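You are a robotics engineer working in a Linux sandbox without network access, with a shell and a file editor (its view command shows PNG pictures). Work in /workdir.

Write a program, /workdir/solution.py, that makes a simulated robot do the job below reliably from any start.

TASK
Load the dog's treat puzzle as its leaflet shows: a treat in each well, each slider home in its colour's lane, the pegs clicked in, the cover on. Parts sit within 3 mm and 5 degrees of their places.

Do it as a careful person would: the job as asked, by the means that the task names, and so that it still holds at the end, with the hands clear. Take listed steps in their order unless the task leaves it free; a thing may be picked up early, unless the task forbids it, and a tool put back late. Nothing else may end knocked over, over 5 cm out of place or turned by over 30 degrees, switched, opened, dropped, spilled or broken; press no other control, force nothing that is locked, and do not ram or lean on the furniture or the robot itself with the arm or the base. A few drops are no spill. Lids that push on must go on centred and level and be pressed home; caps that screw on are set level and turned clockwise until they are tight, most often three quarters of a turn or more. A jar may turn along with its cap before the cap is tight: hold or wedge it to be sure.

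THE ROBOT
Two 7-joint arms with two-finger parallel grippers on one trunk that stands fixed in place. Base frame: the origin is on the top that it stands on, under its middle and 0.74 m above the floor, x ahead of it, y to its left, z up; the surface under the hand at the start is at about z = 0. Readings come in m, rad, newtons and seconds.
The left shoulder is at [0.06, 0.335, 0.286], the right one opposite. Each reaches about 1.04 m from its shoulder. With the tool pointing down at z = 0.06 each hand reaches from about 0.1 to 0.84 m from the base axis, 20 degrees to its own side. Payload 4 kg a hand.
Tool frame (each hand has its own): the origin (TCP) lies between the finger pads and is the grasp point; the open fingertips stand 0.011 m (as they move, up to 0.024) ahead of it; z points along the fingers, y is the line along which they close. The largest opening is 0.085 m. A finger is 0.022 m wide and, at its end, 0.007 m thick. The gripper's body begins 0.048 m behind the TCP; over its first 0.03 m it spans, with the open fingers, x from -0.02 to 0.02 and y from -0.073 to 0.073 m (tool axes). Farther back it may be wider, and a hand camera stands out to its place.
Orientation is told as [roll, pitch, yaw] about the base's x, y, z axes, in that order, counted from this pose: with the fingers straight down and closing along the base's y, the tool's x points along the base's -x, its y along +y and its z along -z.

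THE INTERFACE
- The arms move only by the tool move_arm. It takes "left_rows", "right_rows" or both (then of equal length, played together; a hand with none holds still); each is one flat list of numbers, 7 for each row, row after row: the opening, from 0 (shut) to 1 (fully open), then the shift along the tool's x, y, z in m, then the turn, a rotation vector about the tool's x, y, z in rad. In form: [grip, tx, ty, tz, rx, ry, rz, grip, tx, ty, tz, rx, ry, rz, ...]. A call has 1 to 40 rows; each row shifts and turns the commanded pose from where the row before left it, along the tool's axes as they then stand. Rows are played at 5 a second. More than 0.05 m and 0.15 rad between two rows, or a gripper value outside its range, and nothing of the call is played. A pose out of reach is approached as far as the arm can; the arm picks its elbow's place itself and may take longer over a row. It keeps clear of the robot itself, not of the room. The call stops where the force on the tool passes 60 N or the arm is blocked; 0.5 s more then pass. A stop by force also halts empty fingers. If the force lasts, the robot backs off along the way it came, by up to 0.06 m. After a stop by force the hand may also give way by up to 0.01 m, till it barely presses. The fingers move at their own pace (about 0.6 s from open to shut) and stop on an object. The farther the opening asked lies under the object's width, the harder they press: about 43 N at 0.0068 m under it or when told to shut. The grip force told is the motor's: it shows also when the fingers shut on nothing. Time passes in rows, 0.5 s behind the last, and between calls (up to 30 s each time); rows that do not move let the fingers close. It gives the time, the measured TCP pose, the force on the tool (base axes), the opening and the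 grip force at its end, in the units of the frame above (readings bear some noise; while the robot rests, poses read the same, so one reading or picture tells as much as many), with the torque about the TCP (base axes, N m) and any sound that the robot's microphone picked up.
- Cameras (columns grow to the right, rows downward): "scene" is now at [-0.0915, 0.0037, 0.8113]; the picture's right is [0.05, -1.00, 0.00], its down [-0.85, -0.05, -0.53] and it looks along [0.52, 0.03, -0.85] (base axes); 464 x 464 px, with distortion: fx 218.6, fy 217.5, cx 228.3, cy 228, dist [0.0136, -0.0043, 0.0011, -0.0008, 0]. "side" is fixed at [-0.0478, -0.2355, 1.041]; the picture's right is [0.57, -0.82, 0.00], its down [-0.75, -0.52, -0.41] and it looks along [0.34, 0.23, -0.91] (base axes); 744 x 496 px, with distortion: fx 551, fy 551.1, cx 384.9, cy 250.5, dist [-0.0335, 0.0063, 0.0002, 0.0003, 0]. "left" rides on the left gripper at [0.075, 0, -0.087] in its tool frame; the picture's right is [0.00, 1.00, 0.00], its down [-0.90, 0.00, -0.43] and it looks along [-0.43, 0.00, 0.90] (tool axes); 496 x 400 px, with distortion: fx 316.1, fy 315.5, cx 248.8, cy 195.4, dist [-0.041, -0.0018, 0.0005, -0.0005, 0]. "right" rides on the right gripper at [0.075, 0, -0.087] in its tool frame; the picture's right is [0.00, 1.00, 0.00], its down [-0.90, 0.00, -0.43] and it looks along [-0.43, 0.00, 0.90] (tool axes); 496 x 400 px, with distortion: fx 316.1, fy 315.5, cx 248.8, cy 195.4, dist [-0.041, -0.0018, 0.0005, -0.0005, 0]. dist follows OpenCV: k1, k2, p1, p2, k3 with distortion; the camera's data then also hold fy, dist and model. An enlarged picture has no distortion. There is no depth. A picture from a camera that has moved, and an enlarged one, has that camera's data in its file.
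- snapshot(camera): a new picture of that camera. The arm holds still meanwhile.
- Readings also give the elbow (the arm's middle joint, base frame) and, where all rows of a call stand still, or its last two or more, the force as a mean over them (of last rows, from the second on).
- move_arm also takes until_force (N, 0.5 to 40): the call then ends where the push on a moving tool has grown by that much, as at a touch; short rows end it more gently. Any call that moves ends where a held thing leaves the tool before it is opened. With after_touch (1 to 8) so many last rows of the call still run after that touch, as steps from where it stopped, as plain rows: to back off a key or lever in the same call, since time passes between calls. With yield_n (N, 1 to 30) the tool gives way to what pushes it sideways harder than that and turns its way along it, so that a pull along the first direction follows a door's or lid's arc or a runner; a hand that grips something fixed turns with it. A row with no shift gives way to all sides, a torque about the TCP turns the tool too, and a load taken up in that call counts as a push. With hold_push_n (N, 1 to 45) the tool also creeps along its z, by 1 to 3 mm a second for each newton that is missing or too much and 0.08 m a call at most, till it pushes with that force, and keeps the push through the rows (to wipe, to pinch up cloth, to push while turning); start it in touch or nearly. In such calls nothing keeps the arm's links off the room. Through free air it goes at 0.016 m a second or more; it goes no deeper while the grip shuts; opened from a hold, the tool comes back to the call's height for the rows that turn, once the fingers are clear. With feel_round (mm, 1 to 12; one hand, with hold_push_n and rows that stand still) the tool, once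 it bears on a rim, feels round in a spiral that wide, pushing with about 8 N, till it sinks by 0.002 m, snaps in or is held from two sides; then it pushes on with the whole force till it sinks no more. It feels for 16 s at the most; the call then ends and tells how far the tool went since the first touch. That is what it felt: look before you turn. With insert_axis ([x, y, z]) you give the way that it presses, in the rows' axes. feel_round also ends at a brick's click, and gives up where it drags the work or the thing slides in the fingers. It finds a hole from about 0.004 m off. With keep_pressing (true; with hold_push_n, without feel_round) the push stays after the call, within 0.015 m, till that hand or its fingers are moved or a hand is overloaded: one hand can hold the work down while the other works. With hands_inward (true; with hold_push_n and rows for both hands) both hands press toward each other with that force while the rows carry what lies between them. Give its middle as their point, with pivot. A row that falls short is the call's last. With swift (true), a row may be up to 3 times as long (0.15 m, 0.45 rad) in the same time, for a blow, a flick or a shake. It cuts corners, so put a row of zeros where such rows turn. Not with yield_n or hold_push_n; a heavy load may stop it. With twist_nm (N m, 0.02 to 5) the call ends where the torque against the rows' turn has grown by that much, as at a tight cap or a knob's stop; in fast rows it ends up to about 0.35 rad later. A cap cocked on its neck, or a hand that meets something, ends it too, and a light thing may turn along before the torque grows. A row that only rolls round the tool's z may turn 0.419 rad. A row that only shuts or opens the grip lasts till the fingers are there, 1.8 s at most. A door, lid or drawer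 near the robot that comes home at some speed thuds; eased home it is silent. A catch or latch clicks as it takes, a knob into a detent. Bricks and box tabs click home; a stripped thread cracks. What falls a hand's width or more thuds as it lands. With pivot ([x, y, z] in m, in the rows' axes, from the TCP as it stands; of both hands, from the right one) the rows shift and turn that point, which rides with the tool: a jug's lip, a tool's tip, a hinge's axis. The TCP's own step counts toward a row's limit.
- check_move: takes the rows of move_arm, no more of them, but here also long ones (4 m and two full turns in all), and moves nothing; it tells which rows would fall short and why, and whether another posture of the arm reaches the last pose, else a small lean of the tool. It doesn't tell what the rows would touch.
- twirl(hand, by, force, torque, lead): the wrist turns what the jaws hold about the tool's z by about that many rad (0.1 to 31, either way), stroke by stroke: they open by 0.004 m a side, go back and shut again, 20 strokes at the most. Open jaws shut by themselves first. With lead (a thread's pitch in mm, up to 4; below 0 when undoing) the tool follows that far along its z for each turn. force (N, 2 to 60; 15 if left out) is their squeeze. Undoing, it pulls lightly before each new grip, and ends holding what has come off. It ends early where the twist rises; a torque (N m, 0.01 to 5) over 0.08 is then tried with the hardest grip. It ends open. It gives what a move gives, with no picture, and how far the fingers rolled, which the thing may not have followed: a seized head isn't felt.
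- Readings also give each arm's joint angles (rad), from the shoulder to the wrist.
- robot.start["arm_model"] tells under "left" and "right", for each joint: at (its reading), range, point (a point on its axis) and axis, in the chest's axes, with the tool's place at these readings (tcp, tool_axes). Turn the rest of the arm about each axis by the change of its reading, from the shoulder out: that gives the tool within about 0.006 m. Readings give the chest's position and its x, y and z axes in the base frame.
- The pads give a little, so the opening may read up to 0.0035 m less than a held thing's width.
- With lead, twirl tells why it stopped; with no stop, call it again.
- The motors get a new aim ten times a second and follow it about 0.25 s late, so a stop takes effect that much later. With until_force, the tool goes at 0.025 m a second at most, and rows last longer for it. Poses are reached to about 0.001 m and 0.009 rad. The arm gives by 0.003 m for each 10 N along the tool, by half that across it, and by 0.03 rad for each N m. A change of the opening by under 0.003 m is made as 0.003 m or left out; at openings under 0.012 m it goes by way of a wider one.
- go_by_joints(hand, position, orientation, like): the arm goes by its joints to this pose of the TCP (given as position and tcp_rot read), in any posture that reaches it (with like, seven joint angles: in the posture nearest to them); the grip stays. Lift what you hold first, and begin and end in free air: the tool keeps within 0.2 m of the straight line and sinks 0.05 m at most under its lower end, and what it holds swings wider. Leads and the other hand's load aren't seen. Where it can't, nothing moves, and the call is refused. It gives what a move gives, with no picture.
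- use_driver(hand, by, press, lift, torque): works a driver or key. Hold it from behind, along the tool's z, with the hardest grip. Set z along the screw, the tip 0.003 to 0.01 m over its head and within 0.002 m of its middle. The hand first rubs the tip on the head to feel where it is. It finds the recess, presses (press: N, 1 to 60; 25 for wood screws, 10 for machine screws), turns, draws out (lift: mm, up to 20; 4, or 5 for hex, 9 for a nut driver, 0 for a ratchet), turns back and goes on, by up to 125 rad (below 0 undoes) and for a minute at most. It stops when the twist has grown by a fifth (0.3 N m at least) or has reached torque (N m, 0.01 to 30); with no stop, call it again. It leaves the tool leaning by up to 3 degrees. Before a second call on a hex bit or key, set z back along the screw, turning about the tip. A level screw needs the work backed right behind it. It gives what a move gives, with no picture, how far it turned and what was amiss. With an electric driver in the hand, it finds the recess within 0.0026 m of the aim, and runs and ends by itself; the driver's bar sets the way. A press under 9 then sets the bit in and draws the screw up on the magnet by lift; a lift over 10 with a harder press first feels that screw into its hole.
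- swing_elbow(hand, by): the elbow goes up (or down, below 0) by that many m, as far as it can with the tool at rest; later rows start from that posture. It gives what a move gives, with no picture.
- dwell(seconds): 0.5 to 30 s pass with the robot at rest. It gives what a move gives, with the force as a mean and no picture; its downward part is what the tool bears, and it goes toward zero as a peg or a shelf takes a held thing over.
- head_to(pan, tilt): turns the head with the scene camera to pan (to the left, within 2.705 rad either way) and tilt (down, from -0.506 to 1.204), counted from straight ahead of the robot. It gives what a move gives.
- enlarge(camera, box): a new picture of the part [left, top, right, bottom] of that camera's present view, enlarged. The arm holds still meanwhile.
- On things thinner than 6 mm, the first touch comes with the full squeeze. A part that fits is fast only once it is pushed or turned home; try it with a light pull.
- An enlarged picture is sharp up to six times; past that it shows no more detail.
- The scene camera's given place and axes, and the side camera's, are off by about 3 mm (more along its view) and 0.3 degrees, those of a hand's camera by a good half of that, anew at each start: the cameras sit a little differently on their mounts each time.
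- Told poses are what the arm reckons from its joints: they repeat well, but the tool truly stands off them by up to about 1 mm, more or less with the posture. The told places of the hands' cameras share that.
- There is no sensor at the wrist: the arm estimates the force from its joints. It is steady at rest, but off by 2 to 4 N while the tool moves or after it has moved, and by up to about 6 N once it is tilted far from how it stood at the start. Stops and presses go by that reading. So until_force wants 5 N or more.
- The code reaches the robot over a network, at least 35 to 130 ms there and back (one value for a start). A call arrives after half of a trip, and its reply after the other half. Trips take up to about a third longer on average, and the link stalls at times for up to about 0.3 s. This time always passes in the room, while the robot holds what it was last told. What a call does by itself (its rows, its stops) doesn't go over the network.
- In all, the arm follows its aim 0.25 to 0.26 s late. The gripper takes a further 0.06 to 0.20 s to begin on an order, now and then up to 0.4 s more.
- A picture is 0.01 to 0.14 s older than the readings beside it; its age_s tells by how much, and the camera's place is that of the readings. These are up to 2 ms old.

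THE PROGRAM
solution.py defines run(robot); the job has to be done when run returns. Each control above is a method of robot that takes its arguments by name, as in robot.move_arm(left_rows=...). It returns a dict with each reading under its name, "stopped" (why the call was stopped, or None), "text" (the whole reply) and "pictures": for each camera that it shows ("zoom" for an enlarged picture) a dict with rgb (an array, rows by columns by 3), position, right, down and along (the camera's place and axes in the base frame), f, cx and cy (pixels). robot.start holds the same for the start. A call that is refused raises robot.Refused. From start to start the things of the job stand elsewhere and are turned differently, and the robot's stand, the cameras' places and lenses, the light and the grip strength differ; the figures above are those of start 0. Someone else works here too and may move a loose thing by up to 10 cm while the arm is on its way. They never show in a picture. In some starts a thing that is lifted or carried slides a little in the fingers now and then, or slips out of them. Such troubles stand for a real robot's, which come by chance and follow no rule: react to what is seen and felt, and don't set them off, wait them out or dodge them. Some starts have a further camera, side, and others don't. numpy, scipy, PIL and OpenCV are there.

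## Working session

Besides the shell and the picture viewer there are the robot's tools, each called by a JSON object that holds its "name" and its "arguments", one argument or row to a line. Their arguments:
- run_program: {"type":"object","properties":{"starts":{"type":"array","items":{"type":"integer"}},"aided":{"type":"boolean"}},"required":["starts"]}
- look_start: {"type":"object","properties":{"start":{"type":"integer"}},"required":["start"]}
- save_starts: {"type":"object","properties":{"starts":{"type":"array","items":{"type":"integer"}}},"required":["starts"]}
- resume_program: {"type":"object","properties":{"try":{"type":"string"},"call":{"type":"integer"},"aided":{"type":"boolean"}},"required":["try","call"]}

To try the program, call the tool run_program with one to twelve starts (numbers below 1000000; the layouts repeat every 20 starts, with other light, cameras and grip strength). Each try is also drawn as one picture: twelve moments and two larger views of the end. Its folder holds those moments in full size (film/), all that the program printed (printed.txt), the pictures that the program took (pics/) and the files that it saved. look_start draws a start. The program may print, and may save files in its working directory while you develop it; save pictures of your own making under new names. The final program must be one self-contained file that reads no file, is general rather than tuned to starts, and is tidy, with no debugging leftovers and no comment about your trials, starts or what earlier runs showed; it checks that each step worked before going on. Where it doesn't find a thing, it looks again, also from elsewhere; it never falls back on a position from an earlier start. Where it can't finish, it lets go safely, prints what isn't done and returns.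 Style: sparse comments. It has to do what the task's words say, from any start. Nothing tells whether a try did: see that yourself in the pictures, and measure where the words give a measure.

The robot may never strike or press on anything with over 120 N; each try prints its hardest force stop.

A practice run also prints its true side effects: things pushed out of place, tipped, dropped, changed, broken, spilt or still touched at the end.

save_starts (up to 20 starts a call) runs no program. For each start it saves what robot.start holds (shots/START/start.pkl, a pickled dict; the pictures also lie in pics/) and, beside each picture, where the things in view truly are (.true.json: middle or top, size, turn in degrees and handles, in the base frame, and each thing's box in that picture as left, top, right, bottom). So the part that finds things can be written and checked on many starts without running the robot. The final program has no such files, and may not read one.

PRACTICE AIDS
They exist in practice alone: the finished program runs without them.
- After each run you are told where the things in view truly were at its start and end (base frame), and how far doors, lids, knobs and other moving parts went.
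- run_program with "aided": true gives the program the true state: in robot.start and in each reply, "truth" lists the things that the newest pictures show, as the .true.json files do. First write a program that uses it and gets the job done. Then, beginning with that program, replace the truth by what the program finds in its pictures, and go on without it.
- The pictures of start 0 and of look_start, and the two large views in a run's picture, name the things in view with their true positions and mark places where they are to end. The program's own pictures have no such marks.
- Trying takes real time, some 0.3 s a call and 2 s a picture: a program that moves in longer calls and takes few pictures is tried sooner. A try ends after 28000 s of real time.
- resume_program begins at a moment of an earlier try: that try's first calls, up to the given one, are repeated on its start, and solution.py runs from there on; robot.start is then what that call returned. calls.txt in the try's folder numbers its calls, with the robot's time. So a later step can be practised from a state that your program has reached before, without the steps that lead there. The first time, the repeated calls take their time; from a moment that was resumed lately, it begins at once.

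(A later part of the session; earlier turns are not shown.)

{"name": "run_program", "arguments": {
  "starts": [100,101,102,103,104,105,106,107,108,109],
  "aided": false
}}

```text
start 100: the program ran to its end; ended at 1651 s after 888 calls; force stops 1, the hardest at 60 N; side effects: none; picture: runs/023_start100/film.png
truly, at the start (base frame, m): treat puzzle middle [0.255, -0.007, 0.019], turned -173.0 degrees; round dog treat middle [0.165, 0.202, 0.011], turned 143.0 degrees; round dog treat middle [0.208, 0.397, 0.008], turned 21.0 degrees; round dog treat middle [0.367, 0.163, 0.013], turned 6.0 degrees; round dog treat middle [0.284, 0.385, 0.018], turned 30.0 degrees; red slider middle [0.278, -0.35, 0.025], turned 2.0 degrees; yellow slider middle [0.282, -0.239, 0.025], turned 84.0 degrees; blue slider middle [0.167, -0.283, 0.023], turned -4.0 degrees; round cover middle [0.407, -0.369, 0.031], turned 86.0 degrees; locking peg middle [0.251, 0.181, 0.021], turned 168.0 degrees; locking peg middle [0.292, 0.296, 0.021], turned -8.0 degrees; locking peg middle [0.413, 0.358, 0.019], turned 29.0 degrees; oil lamp leaflet middle [0.569, -0.25, 0.133], turned -90.0 degrees; treat puzzle leaflet middle [0.554, 0.256, 0.133], turned -90.0 degrees; treat board middle [0.292, 0.282, 0.012], turned -85.0 degrees; slider board middle [0.3, -0.251, 0.005], turned -96.0 degrees
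truly, at the end (base frame, m): treat puzzle middle [0.256, -0.007, 0.019], turned -174.0 degrees; round dog treat middle [0.227, -0.052, 0.015], turned 179.0 degrees; round dog treat middle [0.165, -0.061, 0.015], turned -36.0 degrees; round dog treat middle [0.291, -0.047, 0.015], turned -23.0 degrees; round dog treat middle [0.353, -0.04, 0.015], turned -30.0 degrees; red slider middle [0.353, -0.041, 0.041], turned 6.0 degrees; yellow slider middle [0.292, -0.048, 0.041], turned -174.0 degrees; blue slider middle [0.23, -0.055, 0.041], turned 6.0 degrees; round cover middle [0.165, -0.062, 0.051], turned -107.0 degrees; locking peg middle [0.286, -0.004, 0.036], turned -144.0 degrees; locking peg middle [0.348, 0.003, 0.036], turned -140.0 degrees; locking peg middle [0.225, -0.011, 0.036], turned 85.0 degrees; treat board middle [0.293, 0.28, 0.012], turned -84.0 degrees; slider board middle [0.3, -0.251, 0.005], turned -96.0 degrees; oil lamp leaflet middle [0.569, -0.25, 0.133], turned -90.0 degrees; treat puzzle leaflet middle [0.554, 0.256, 0.133], turned -90.0 degrees
Setback: stopped (left hand): the held thing left the tool; the commanded pose is now the measured one
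Setback: the treat slipped out
The puzzle is loaded.

start 101: the program ran to its end; ended at 1412 s after 771 calls; force stops 0; side effects: none; picture: runs/023_start101/film.png
truly, at the start (base frame, m): treat puzzle middle [0.302, -0.048, 0.019], turned 33.0 degrees; round dog treat middle [0.302, 0.156, 0.018], turned -12.0 degrees; round dog treat middle [0.479, 0.183, 0.011], turned -12.0 degrees; round dog treat middle [0.212, 0.164, 0.008], turned 13.0 degrees; round dog treat middle [0.451, 0.33, 0.018], turned -37.0 degrees; red slider middle [0.408, -0.412, 0.025], turned 58.0 degrees; yellow slider middle [0.214, -0.443, 0.021], turned -2.0 degrees; blue slider middle [0.232, -0.315, 0.025], turned 102.0 degrees; round cover middle [0.33, -0.314, 0.035], turned -57.0 degrees; locking peg middle [0.383, 0.351, 0.011], turned 103.0 degrees; locking peg middle [0.332, 0.213, 0.021], turned -170.0 degrees; locking peg middle [0.437, 0.19, 0.021], turned -28.0 degrees; oil lamp leaflet middle [0.619, -0.3, 0.133], turned -90.0 degrees; treat puzzle leaflet middle [0.616, 0.183, 0.133], turned -89.0 degrees; slider board middle [0.335, -0.348, 0.005], turned -79.0 degrees; treat board middle [0.345, 0.225, 0.012], turned -90.0 degrees
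truly, at the end (base frame, m): treat puzzle middle [0.3, -0.046, 0.019], turned 32.0 degrees; round dog treat middle [0.198, -0.06, 0.015], turned -75.0 degrees; round dog treat middle [0.359, 0.041, 0.015], turned -56.0 degrees; round dog treat middle [0.304, 0.006, 0.015], turned 50.0 degrees; round dog treat middle [0.251, -0.026, 0.015], turned -135.0 degrees; red slider middle [0.198, -0.058, 0.041], turned 32.0 degrees; yellow slider middle [0.25, -0.025, 0.041], turned -148.0 degrees; blue slider middle [0.303, 0.008, 0.041], turned 32.0 degrees; round cover middle [0.358, 0.042, 0.051], turned -25.0 degrees; locking peg middle [0.274, -0.062, 0.036], turned 21.0 degrees; locking peg middle [0.221, -0.095, 0.036], turned -71.0 degrees; locking peg middle [0.326, -0.029, 0.036], turned -130.0 degrees; slider board middle [0.335, -0.348, 0.005], turned -79.0 degrees; treat board middle [0.345, 0.225, 0.012], turned -90.0 degrees; oil lamp leaflet middle [0.619, -0.3, 0.133], turned -90.0 degrees
Setback: the yellow slider is not where it was
The puzzle is loaded.

start 102: the program ran to its end; ended at 1296 s after 761 calls; force stops 0; side effects: none; picture: runs/023_start102/film.png
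truly, at the start (base frame, m): treat puzzle middle [0.315, -0.15, 0.019], turned -90.0 degrees; round dog treat middle [0.366, 0.128, 0.018], turned -152.0 degrees; round dog treat middle [0.228, 0.196, 0.018], turned 75.0 degrees; round dog treat middle [0.166, 0.074, 0.018], turned 37.0 degrees; round dog treat middle [0.349, 0.217, 0.018], turned 108.0 degrees; red slider middle [0.383, -0.526, 0.025], turned 39.0 degrees; yellow slider middle [0.303, -0.355, 0.025], turned -76.0 degrees; blue slider middle [0.22, -0.503, 0.025], turned -64.0 degrees; round cover middle [0.361, -0.443, 0.035], turned -111.0 degrees; locking peg middle [0.331, 0.08, 0.021], turned 100.0 degrees; locking peg middle [0.245, 0.057, 0.021], turned 52.0 degrees; locking peg middle [0.183, 0.025, 0.019], turned -37.0 degrees; oil lamp leaflet middle [0.569, -0.4, 0.133], turned -90.0 degrees; treat puzzle leaflet middle [0.541, 0.138, 0.133], turned -95.0 degrees; treat board middle [0.255, 0.162, 0.012], turned -76.0 degrees; slider board middle [0.294, -0.461, 0.005], turned -79.0 degrees
truly, at the end (base frame, m): treat puzzle middle [0.316, -0.15, 0.019], turned -90.0 degrees; round dog treat middle [0.359, -0.058, 0.015], turned 103.0 degrees; round dog treat middle [0.359, -0.246, 0.015], turned 56.0 degrees; round dog treat middle [0.359, -0.118, 0.015], turned -16.0 degrees; round dog treat middle [0.36, -0.181, 0.015], turned 15.0 degrees; red slider middle [0.361, -0.057, 0.041], turned 90.0 degrees; yellow slider middle [0.36, -0.119, 0.041], turned -90.0 degrees; blue slider middle [0.36, -0.181, 0.041], turned -90.0 degrees; round cover middle [0.359, -0.246, 0.051], turned -87.0 degrees; locking peg middle [0.317, -0.181, 0.036], turned 103.0 degrees; locking peg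 middle [0.317, -0.057, 0.036], turned -79.0 degrees; locking peg middle [0.316, -0.119, 0.036], turned 54.0 degrees; slider board middle [0.294, -0.461, 0.005], turned -79.0 degrees; oil lamp leaflet middle [0.569, -0.4, 0.133], turned -90.0 degrees; treat board middle [0.257, 0.161, 0.012], turned -76.0 degrees; treat puzzle leaflet middle [0.541, 0.138, 0.133], turned -95.0 degrees
Setback: stopped (left hand): the held thing left the tool; the commanded pose is now the measured one
The puzzle is loaded.

start 103: the program ran to its end; ended at 1554 s after 801 calls; force stops 0; side effects: none; picture: runs/023_start103/film.png
truly, at the start (base frame, m): treat puzzle middle [0.318, 0.046, 0.019], turned 174.0 degrees; round dog treat middle [0.33, 0.416, 0.018], turned 12.0 degrees; round dog treat middle [0.21, 0.216, 0.013], turned 92.0 degrees; round dog treat middle [0.408, 0.202, 0.008], turned -75.0 degrees; round dog treat middle [0.247, 0.324, 0.018], turned -5.0 degrees; red slider middle [0.224, -0.254, 0.025], turned 86.0 degrees; yellow slider middle [0.359, -0.353, 0.023], turned 81.0 degrees; blue slider middle [0.458, -0.293, 0.021], turned 154.0 degrees; round cover middle [0.324, -0.152, 0.035], turned 174.0 degrees; locking peg middle [0.204, 0.383, 0.011], turned 158.0 degrees; locking peg middle [0.371, 0.188, 0.011], turned 139.0 degrees; locking peg middle [0.48, 0.298, 0.013], turned 46.0 degrees; treat puzzle leaflet middle [0.617, 0.305, 0.133], turned -90.0 degrees; oil lamp leaflet middle [0.619, -0.2, 0.133], turned -90.0 degrees; treat board middle [0.345, 0.325, 0.012], turned -90.0 degrees; slider board middle [0.332, -0.229, 0.005], turned -102.0 degrees
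truly, at the end (base frame, m): treat puzzle middle [0.318, 0.046, 0.019], turned 174.0 degrees; round dog treat middle [0.344, 0.0, 0.015], turned -71.0 degrees; round dog treat middle [0.282, 0.006, 0.015], turned 142.0 degrees; round dog treat middle [0.218, 0.014, 0.015], turned -116.0 degrees; round dog treat middle [0.405, -0.008, 0.015], turned -7.0 degrees; red slider middle [0.405, -0.008, 0.041], turned 174.0 degrees; yellow slider middle [0.344, -0.002, 0.041], turned 174.0 degrees; blue slider middle [0.282, 0.005, 0.041], turned 174.0 degrees; round cover middle [0.217, 0.013, 0.051], turned -137.0 degrees; locking peg middle [0.287, 0.049, 0.036], turned 71.0 degrees; locking peg middle [0.41, 0.036, 0.036], turned -65.0 degrees; locking peg middle [0.348, 0.042, 0.036], turned -30.0 degrees; treat board middle [0.345, 0.326, 0.012], turned -90.0 degrees; slider board middle [0.332, -0.229, 0.005], turned -102.0 degrees; treat puzzle leaflet middle [0.617, 0.305, 0.133], turned -90.0 degrees
Setback: the treat is not gripped well
Setback: the blue slider is not where it was
The puzzle is loaded.

start 104: the program ran to its end; ended at 1300 s after 682 calls; force stops 0; side effects: none; picture: runs/023_start104/film.png
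truly, at the start (base frame, m): treat puzzle middle [0.272, 0.072, 0.019], turned 19.0 degrees; round dog treat middle [0.242, 0.37, 0.018], turned -84.0 degrees; round dog treat middle [0.188, 0.269, 0.018], turned -36.0 degrees; round dog treat middle [0.305, 0.446, 0.013], turned 11.0 degrees; round dog treat middle [0.304, 0.368, 0.018], turned -17.0 degrees; red slider middle [0.227, -0.284, 0.025], turned 164.0 degrees; yellow slider middle [0.323, -0.241, 0.025], turned 12.0 degrees; blue slider middle [0.233, -0.165, 0.025], turned -64.0 degrees; round cover middle [0.382, -0.098, 0.031], turned -16.0 degrees; locking peg middle [0.156, 0.404, 0.011], turned 165.0 degrees; locking peg middle [0.259, 0.232, 0.021], turned 165.0 degrees; locking peg middle [0.439, 0.349, 0.011], turned 19.0 degrees; oil lamp leaflet middle [0.569, -0.2, 0.133], turned -90.0 degrees; treat puzzle leaflet middle [0.565, 0.303, 0.133], turned -88.0 degrees; treat board middle [0.295, 0.325, 0.012], turned -90.0 degrees; slider board middle [0.308, -0.213, 0.005], turned -98.0 degrees
truly, at the end (base frame, m): treat puzzle middle [0.272, 0.072, 0.019], turned 19.0 degrees; round dog treat middle [0.23, 0.101, 0.015], turned 157.0 degrees; round dog treat middle [0.169, 0.084, 0.015], turned 10.0 degrees; round dog treat middle [0.349, 0.143, 0.015], turned -68.0 degrees; round dog treat middle [0.286, 0.124, 0.015], turned 40.0 degrees; red slider middle [0.17, 0.084, 0.041], turned -161.0 degrees; yellow slider middle [0.228, 0.104, 0.041], turned 19.0 degrees; blue slider middle [0.287, 0.124, 0.041], turned 19.0 degrees; round cover middle [0.349, 0.144, 0.051], turned 74.0 degrees; locking peg middle [0.242, 0.062, 0.036], turned 65.0 degrees; locking peg middle [0.183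, 0.043, 0.036], turned -18.0 degrees; locking peg middle [0.301, 0.082, 0.036], turned 161.0 degrees; treat board middle [0.295, 0.325, 0.012], turned -90.0 degrees; treat puzzle leaflet middle [0.565, 0.303, 0.133], turned -88.0 degrees; slider board middle [0.308, -0.213, 0.005], turned -98.0 degrees; oil lamp leaflet middle [0.569, -0.2, 0.133], turned -90.0 degrees
Setback: the cover is not where it was
The puzzle is loaded.

start 105: the program ran to its end; ended at 1139 s after 652 calls; force stops 0; side effects: none; picture: runs/023_start105/film.png
truly, at the start (base frame, m): treat puzzle middle [0.309, -0.004, 0.019], turned 15.0 degrees; round dog treat middle [0.456, 0.382, 0.018], turned -145.0 degrees; round dog treat middle [0.32, 0.255, 0.018], turned 112.0 degrees; round dog treat middle [0.456, 0.267, 0.018], turned -17.0 degrees; round dog treat middle [0.341, 0.359, 0.018], turned 66.0 degrees; red slider middle [0.311, -0.231, 0.025], turned 158.0 degrees; yellow slider middle [0.208, -0.344, 0.022], turned -32.0 degrees; blue slider middle [0.364, -0.398, 0.022], turned 104.0 degrees; round cover middle [0.208, -0.268, 0.03], turned -74.0 degrees; locking peg middle [0.288, 0.389, 0.021], turned 178.0 degrees; locking peg middle [0.454, 0.317, 0.021], turned -16.0 degrees; locking peg middle [0.281, 0.311, 0.021], turned 179.0 degrees; treat puzzle leaflet middle [0.595, 0.216, 0.133], turned -89.0 degrees; oil lamp leaflet middle [0.619, -0.25, 0.133], turned -90.0 degrees; treat board middle [0.357, 0.275, 0.012], turned -91.0 degrees; slider board middle [0.345, -0.275, 0.005], turned -90.0 degrees
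truly, at the end (base frame, m): treat puzzle middle [0.309, -0.003, 0.019], turned 15.0 degrees; round dog treat middle [0.266, 0.03, 0.015], turned 106.0 degrees; round dog treat middle [0.208, 0.012, 0.015], turned 119.0 degrees; round dog treat middle [0.389, 0.064, 0.015], turned 6.0 degrees; round dog treat middle [0.326, 0.046, 0.015], turned 17.0 degrees; red slider middle [0.208, 0.015, 0.041], turned -165.0 degrees; yellow slider middle [0.267, 0.031, 0.041], turned -165.0 degrees; blue slider middle [0.327, 0.047, 0.041], turned -165.0 degrees; round cover middle [0.39, 0.064, 0.051], turned -57.0 degrees; locking peg middle [0.219, -0.027, 0.036], turned 21.0 degrees; locking peg middle [0.339, 0.005, 0.036], turned -14.0 degrees; locking peg middle [0.279, -0.011, 0.036], turned -120.0 degrees; slider board middle [0.345, -0.275, 0.005], turned -90.0 degrees; treat board middle [0.357, 0.275, 0.012], turned -91.0 degrees; oil lamp leaflet middle [0.619, -0.25, 0.133], turned -90.0 degrees; treat puzzle leaflet middle [0.595, 0.216, 0.133], turned -89.0 degrees
The puzzle is loaded.

start 106: the program ran to its end; ended at 1138 s after 639 calls; force stops 0; side effects: none; picture: runs/023_start106/film.png
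truly, at the start (base frame, m): treat puzzle middle [0.312, -0.032, 0.019], turned 177.0 degrees; round dog treat middle [0.435, 0.217, 0.018], turned -1.0 degrees; round dog treat middle [0.27, 0.278, 0.018], turned -153.0 degrees; round dog treat middle [0.32, 0.338, 0.012], turned -168.0 degrees; round dog treat middle [0.334, 0.217, 0.018], turned -37.0 degrees; red slider middle [0.229, -0.32, 0.025], turned -118.0 degrees; yellow slider middle [0.381, -0.311, 0.025], turned 41.0 degrees; blue slider middle [0.227, -0.232, 0.025], turned 1.0 degrees; round cover middle [0.311, -0.444, 0.031], turned -142.0 degrees; locking peg middle [0.419, 0.3, 0.021], turned 27.0 degrees; locking peg middle [0.349, 0.074, 0.011], turned -70.0 degrees; locking peg middle [0.499, 0.248, 0.011], turned 170.0 degrees; treat puzzle leaflet middle [0.609, 0.173, 0.133], turned -90.0 degrees; oil lamp leaflet middle [0.619, -0.3, 0.133], turned -90.0 degrees; treat board middle [0.334, 0.216, 0.012], turned -92.0 degrees; slider board middle [0.267, -0.311, 0.005], turned -99.0 degrees
truly, at the end (base frame, m): treat puzzle middle [0.312, -0.032, 0.019], turned 177.0 degrees; round dog treat middle [0.403, -0.08, 0.015], turned -20.0 degrees; round dog treat middle [0.279, -0.073, 0.015], turned -138.0 degrees; round dog treat middle [0.215, -0.071, 0.015], turned 13.0 degrees; round dog treat middle [0.341, -0.077, 0.015], turned -29.0 degrees; red slider middle [0.403, -0.081, 0.041], turned 177.0 degrees; yellow slider middle [0.341, -0.078, 0.041], turned 177.0 degrees; blue slider middle [0.279, -0.075, 0.041], turned -3.0 degrees; round cover middle [0.213, -0.073, 0.051], turned 76.0 degrees; locking peg middle [0.405, -0.037, 0.036], turned 140.0 degrees; locking peg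 middle [0.281, -0.031, 0.036], turned 53.0 degrees; locking peg middle [0.343, -0.034, 0.036], turned 18.0 degrees; slider board middle [0.267, -0.311, 0.005], turned -99.0 degrees; treat board middle [0.334, 0.216, 0.012], turned -92.0 degrees; oil lamp leaflet middle [0.619, -0.3, 0.133], turned -90.0 degrees
The puzzle is loaded.

start 107: the program ran to its end; ended at 1108 s after 629 calls; force stops 0; side effects: none; picture: runs/023_start107/film.png
truly, at the start (base frame, m): treat puzzle middle [0.397, 0.037, 0.019], turned -89.0 degrees; round dog treat middle [0.237, 0.386, 0.018], turned -17.0 degrees; round dog treat middle [0.311, 0.32, 0.018], turned 172.0 degrees; round dog treat middle [0.336, 0.247, 0.018], turned -16.0 degrees; round dog treat middle [0.284, 0.411, 0.018], turned -47.0 degrees; red slider middle [0.327, -0.25, 0.025], turned -47.0 degrees; yellow slider middle [0.244, -0.351, 0.022], turned 60.0 degrees; blue slider middle [0.397, -0.333, 0.025], turned 152.0 degrees; round cover middle [0.402, -0.155, 0.035], turned 108.0 degrees; locking peg middle [0.339, 0.386, 0.021], turned 112.0 degrees; locking peg middle [0.443, 0.355, 0.021], turned 47.0 degrees; locking peg middle [0.364, 0.334, 0.021], turned -17.0 degrees; treat puzzle leaflet middle [0.622, 0.286, 0.133], turned -90.0 degrees; treat board middle [0.349, 0.315, 0.012], turned -86.0 degrees; oil lamp leaflet middle [0.619, -0.2, 0.133], turned -90.0 degrees; slider board middle [0.345, -0.225, 0.005], turned -90.0 degrees
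truly, at the end (base frame, m): treat puzzle middle [0.398, 0.037, 0.019], turned -89.0 degrees; round dog treat middle [0.444, 0.007, 0.015], turned -106.0 degrees; round dog treat middle [0.439, 0.131, 0.015], turned 102.0 degrees; round dog treat middle [0.44, 0.069, 0.015], turned -16.0 degrees; round dog treat middle [0.444, -0.059, 0.015], turned -53.0 degrees; red slider middle [0.441, 0.132, 0.041], turned -89.0 degrees; yellow slider middle [0.442, 0.069, 0.041], turned 91.0 degrees; blue slider middle [0.443, 0.008, 0.041], turned -89.0 degrees; round cover middle [0.443, -0.058, 0.051], turned 124.0 degrees; locking peg middle [0.397, 0.13, 0.036], turned -77.0 degrees; locking peg middle [0.399, 0.006, 0.036], turned 169.0 degrees; locking peg middle [0.398, 0.068, 0.036], turned -78.0 degrees; treat board middle [0.349, 0.315, 0.012], turned -86.0 degrees; slider board middle [0.345, -0.225, 0.005], turned -90.0 degrees
The puzzle is loaded.

start 108: the program ran to its end; ended at 1523 s after 780 calls; force stops 0; side effects: none; picture: runs/023_start108/film.png
truly, at the start (base frame, m): treat puzzle middle [0.32, -0.009, 0.019], turned -93.0 degrees; round dog treat middle [0.247, 0.281, 0.018], turned 74.0 degrees; round dog treat middle [0.311, 0.362, 0.018], turned -98.0 degrees; round dog treat middle [0.182, 0.205, 0.018], turned -109.0 degrees; round dog treat middle [0.255, 0.398, 0.008], turned 15.0 degrees; red slider middle [0.222, -0.403, 0.024], turned -118.0 degrees; yellow slider middle [0.398, -0.232, 0.025], turned -27.0 degrees; blue slider middle [0.184, -0.237, 0.023], turned 162.0 degrees; round cover middle [0.326, -0.375, 0.035], turned 146.0 degrees; locking peg middle [0.2, 0.378, 0.021], turned 133.0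 degrees; locking peg middle [0.307, 0.148, 0.011], turned -83.0 degrees; locking peg middle [0.4, 0.183, 0.021], turned -177.0 degrees; treat puzzle leaflet middle [0.557, 0.231, 0.133], turned -91.0 degrees; treat board middle [0.295, 0.275, 0.012], turned -90.0 degrees; oil lamp leaflet middle [0.569, -0.25, 0.133], turned -90.0 degrees; slider board middle [0.31, -0.29, 0.005], turned -92.0 degrees
truly, at the end (base frame, m): treat puzzle middle [0.32, -0.009, 0.019], turned -93.0 degrees; round dog treat middle [0.363, 0.02, 0.015], turned 45.0 degrees; round dog treat middle [0.361, -0.042, 0.015], turned -142.0 degrees; round dog treat middle [0.368, 0.082, 0.015], turned 10.0 degrees; round dog treat middle [0.358, -0.107, 0.015], turned 34.0 degrees; red slider middle [0.369, 0.081, 0.041], turned -93.0 degrees; yellow slider middle [0.366, 0.02, 0.041], turned -93.0 degrees; blue slider middle [0.363, -0.042, 0.041], turned -93.0 degrees; round cover middle [0.358, -0.106, 0.051], turned -160.0 degrees; locking peg middle [0.326, 0.084, 0.036], turned -77.0 degrees; locking peg middle [0.319, -0.04, 0.036], turned 130.0 degrees; locking peg middle [0.322, 0.022, 0.036], turned -131.0 degrees; slider board middle [0.31, -0.29, 0.005], turned -92.0 degrees; treat board middle [0.295, 0.275, 0.012], turned -90.0 degrees; oil lamp leaflet middle [0.569, -0.25, 0.133], turned -90.0 degrees; treat puzzle leaflet middle [0.557, 0.231, 0.133], turned -91.0 degrees
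Setback: stopped (left hand): the held thing left the tool; the commanded pose is now the measured one
Setback: the peg slipped out
Setback: the peg is not where it was
The puzzle is loaded.

start 109: the program ran to its end; ended at 4610 s after 2403 calls; force stops 0; side effects: none; picture: runs/023_start109/film.png
truly, at the start (base frame, m): treat puzzle middle [0.314, 0.052, 0.019], turned -171.0 degrees; round dog treat middle [0.436, 0.426, 0.018], turned -94.0 degrees; round dog treat middle [0.331, 0.36, 0.018], turned -174.0 degrees; round dog treat middle [0.334, 0.434, 0.018], turned -61.0 degrees; round dog treat middle [0.402, 0.211, 0.013], turned -85.0 degrees; red slider middle [0.247, -0.227, 0.025], turned -42.0 degrees; yellow slider middle [0.255, -0.34, 0.022], turned -13.0 degrees; blue slider middle [0.443, -0.239, 0.024], turned -98.0 degrees; round cover middle [0.464, -0.159, 0.031], turned -111.0 degrees; locking peg middle [0.325, 0.272, 0.021], turned 8.0 degrees; locking peg middle [0.268, 0.27, 0.021], turned 92.0 degrees; treat puzzle leaflet middle [0.581, 0.315, 0.133], turned -90.0 degrees; treat board middle [0.336, 0.339, 0.012], turned -96.0 degrees; oil lamp leaflet middle [0.619, -0.2, 0.133], turned -90.0 degrees; slider board middle [0.319, -0.227, 0.005], turned -98.0 degrees
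truly, at the end (base frame, m): treat puzzle middle [0.315, 0.051, 0.019], turned -171.0 degrees; round dog treat middle [0.413, 0.023, 0.015], turned 172.0 degrees; round dog treat middle [0.227, -0.007, 0.015], turned 58.0 degrees; round dog treat middle [0.291, 0.003, 0.015], turned 145.0 degrees; round dog treat middle [0.353, 0.014, 0.015], turned -154.0 degrees; red slider middle [0.411, 0.043, 0.041], turned 9.0 degrees; yellow slider middle [0.352, 0.012, 0.041], turned 9.0 degrees; blue slider middle [0.291, 0.002, 0.041], turned 9.0 degrees; round cover middle [0.464, -0.159, 0.031], turned -111.0 degrees; locking peg middle [0.23, 0.18, 0.011], turned -30.0 degrees; locking peg middle [0.374, -0.931, -0.299], turned 133.0 degrees; locking peg middle [0.118, 0.42, 0.011], turned 169.0 degrees; treat board middle [0.336, 0.339, 0.012], turned -96.0 degrees; slider board middle [0.319, -0.227, 0.005], turned -98.0 degrees; treat puzzle leaflet middle [0.581, 0.315, 0.133], turned -90.0 degrees
Setback: stopped (right hand): the held thing left the tool; the commanded pose is now the measured one
Setback: the peg does not go in
Setback: the peg does not go in
Setback: stopped (right hand): the held thing left the tool; the commanded pose is now the measured one
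Setback: the peg does not go in
Setback: the peg is not seen well in the hand
Setback: the peg does not go in
Setback: the peg does not go in
Not done: the peg behind the red slider, the peg behind the yellow slider, the peg behind the blue slider, the cover on
```

```bash
cd /workdir && cp solution.py sol_v023.py
ls runs/023_start109 runs/023_start109/film | head -40; ls runs/023_start109/pics | wc -l; head -5 runs/023_start109/calls.txt | cut -c1-250; cat runs/023_start109/printed.txt
```

```text
runs/023_start109:
calls.txt
film
film.png
pics
printed.txt
solution.py

runs/023_start109/film:
00_0s.png
01_86s.png
02_189s.png
03_485s.png
04_824s.png
05_1134s.png
06_1563s.png
07_2149s.png
08_2786s.png
09_3428s.png
10_4019s.png
11_4610s.png
2130
1 1.4 s move_arm
2 2.4 s move_arm
3 7.2 s go_by_joints
4 9.3 s go_by_joints
5 12.6 s go_by_joints
Setback: stopped (right hand): the held thing left the tool; the commanded pose is now the measured one
Setback: the peg does not go in
Setback: the peg does not go in
Setback: stopped (right hand): the held thing left the tool; the commanded pose is now the measured one
Setback: the peg does not go in
Setback: the peg is not seen well in the hand
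Setback: the peg does not go in
Setback: the peg does not go in
Not done: the peg behind the red slider, the peg behind the yellow slider, the peg behind the blue slider, the cover on
```

View /workdir/runs/023_start109/film.png

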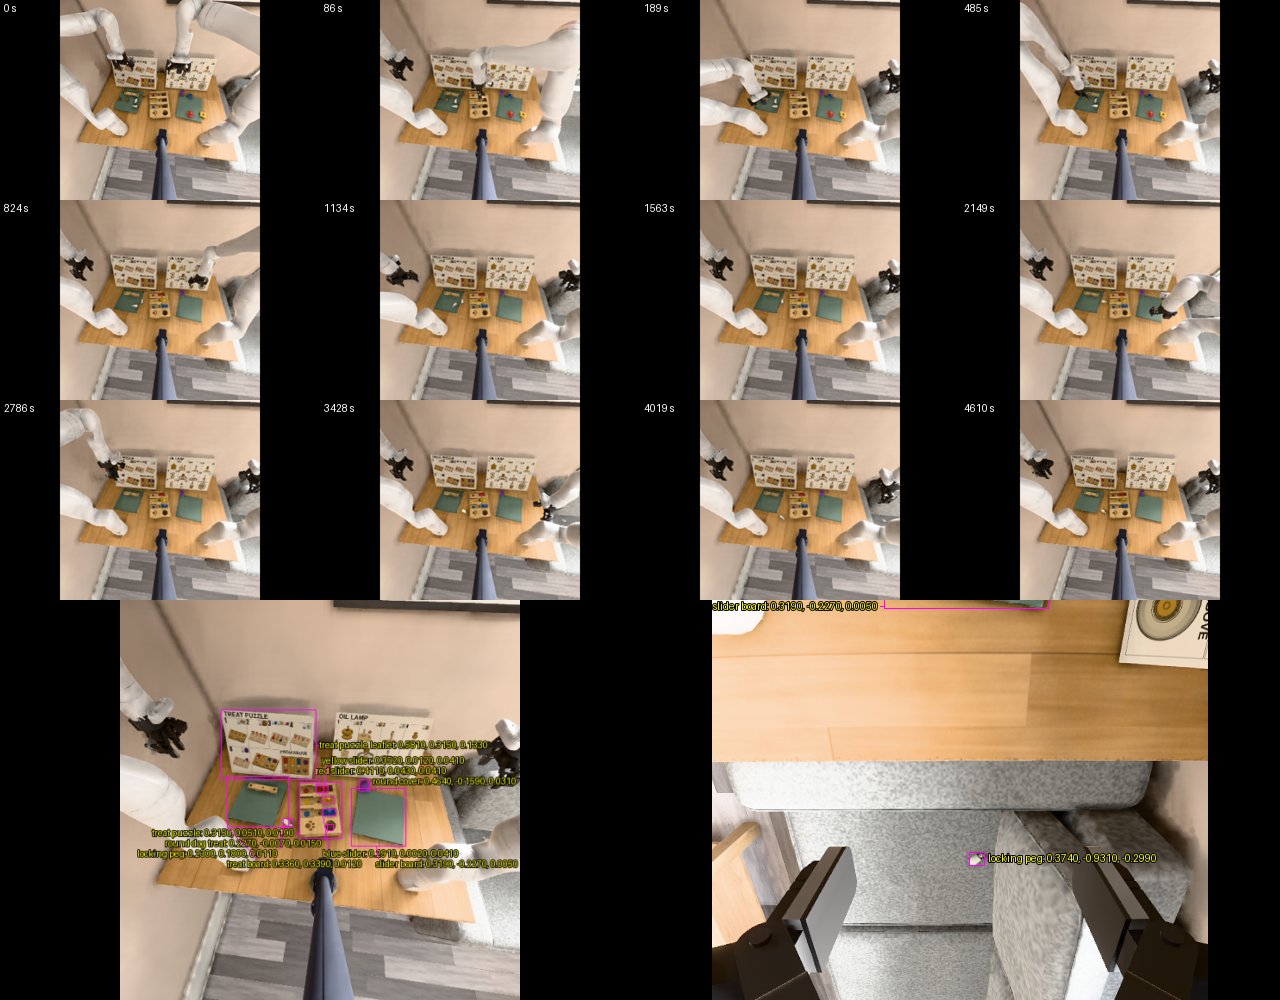

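```bash
cd /workdir && export OMP_NUM_THREADS=1 && ls runs/023_start109/pics | sed -n '1,12p' | tr '\n' ' '; echo; cat runs/023_start109/pics/$(ls runs/023_start109/pics | grep json | sed -n 200p) | tr -d ' \n' | cut -c1-500; echo; awk '$2>660 && $2<1130 && $4!="move_arm" && $4!="go_by_joints"{printf "%s:%d:%s ",$1,$2,substr($4,1,1)}' runs/023_start109/calls.txt; echo; ls runs/023_start109/pics | grep png | sed -n '160,166p'
```

```text
000_left.json 000_left.png 000_right.json 000_right.png 000_scene.json 000_scene.png 000_side.json 000_side.png 009_right.json 009_right.png 012_right.json 012_right.png 
{"position":[0.3426,-0.1316,0.2961],"right":[0.0007,-1.0,0.0018],"down":[-0.902,0.0001,0.4319],"along":[-0.4319,-0.0018,-0.902],"f":1039.8,"cx":570.1,"cy":158.4,"age_s":0.018}

370:679:e 371:679:s 373:682:e 374:682:s 377:692:e 383:698:e 386:704:e 387:704:s 389:706:e 390:706:s 398:723:e 399:723:s 401:725:e 402:725:s 405:730:s 413:751:e 414:751:s 416:754:e 417:754:s 420:767:e 426:773:e 431:787:s 433:790:s 437:799:s 439:802:s 441:804:s 444:816:e 446:819:e 448:824:e 451:840:e 453:842:e 455:847:e 457:851:e 459:854:e 461:860:e 463:865:e 465:868:e 468:879:e 474:905:e 480:911:e 484:917:e 485:917:s 487:919:e 488:919:s 494:924:e 495:925:s 498:928:e 499:928:s 504:933:e 505:933:s 511:939:e 512:939:s 516:943:e 517:943:s 521:948:e 522:948:s 528:953:e 529:954:s 533:958:e 534:958:s 538:962:e 539:962:s 545:968:e 546:968:s 552:974:e 553:974:s 559:979:e 560:980:s 564:984:e 565:984:s 573:997:s 575:1000:s 578:1007:s 580:1010:s 582:1012:s 593:1038:s 595:1042:s 598:1048:s 600:1052:s 602:1054:s 606:1067:e 608:1070:e 610:1075:e 613:1091:e 615:1094:e 617:1100:e 619:1103:e 621:1106:e 623:1111:e 625:1113:e 627:1116:e 629:1122:e 
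1288_right.png
1290_zoom.png
1291_right.png
1295_zoom.png
1298_zoom.png
1301_zoom.png
1304_zoom.png
```

```bash
cd /workdir; ls; wc -l src/*.py; cmp solution.py sol_v023.py && echo same
```

```text
__pycache__
all.txt
ba.pkl
ba.py
dev.py
dev_collect.py
dev_hooks.py
dev_t1.py
dev_x1.py
dev_x2.py
dev_x3.py
fake.py
fk.sh
fk2.py
geo.py
holds.pkl
kin0.py
lib0.py
lint.py
mk.sh
mkfinal.sh
mont.py
mounts.pkl
pics
rep.sh
runs
shape.py
shots
sol_v023.py
solution.py
src
src_ctx3
src_ctx4
src_ctx5
src_ctx6
start0
sub.py
t1.py
t10.py
t11.py
t12.py
t13.py
t14.py
t15.py
t16.py
t17.py
t18.py
t19.py
t2.out
t2.py
t20.py
t21.py
t22.py
t23.py
t24.py
t25.py
t26.py
t27.py
t28.py
t29.py
t3.out
t3.py
t30.py
t31.py
t32.py
t33.py
t34.py
t35.py
t36.py
t37.py
t4.py
t5.py
t6.py
t7.py
t8.py
t9.py
   67 src/a_core.py
   78 src/b_view.py
  114 src/c_arm.py
  265 src/d_parts.py
  163 src/e_puzzle.py
  218 src/f_scene.py
  269 src/g_plan.py
  212 src/h_work.py
  301 src/i_job.py
 1687 total
same
```

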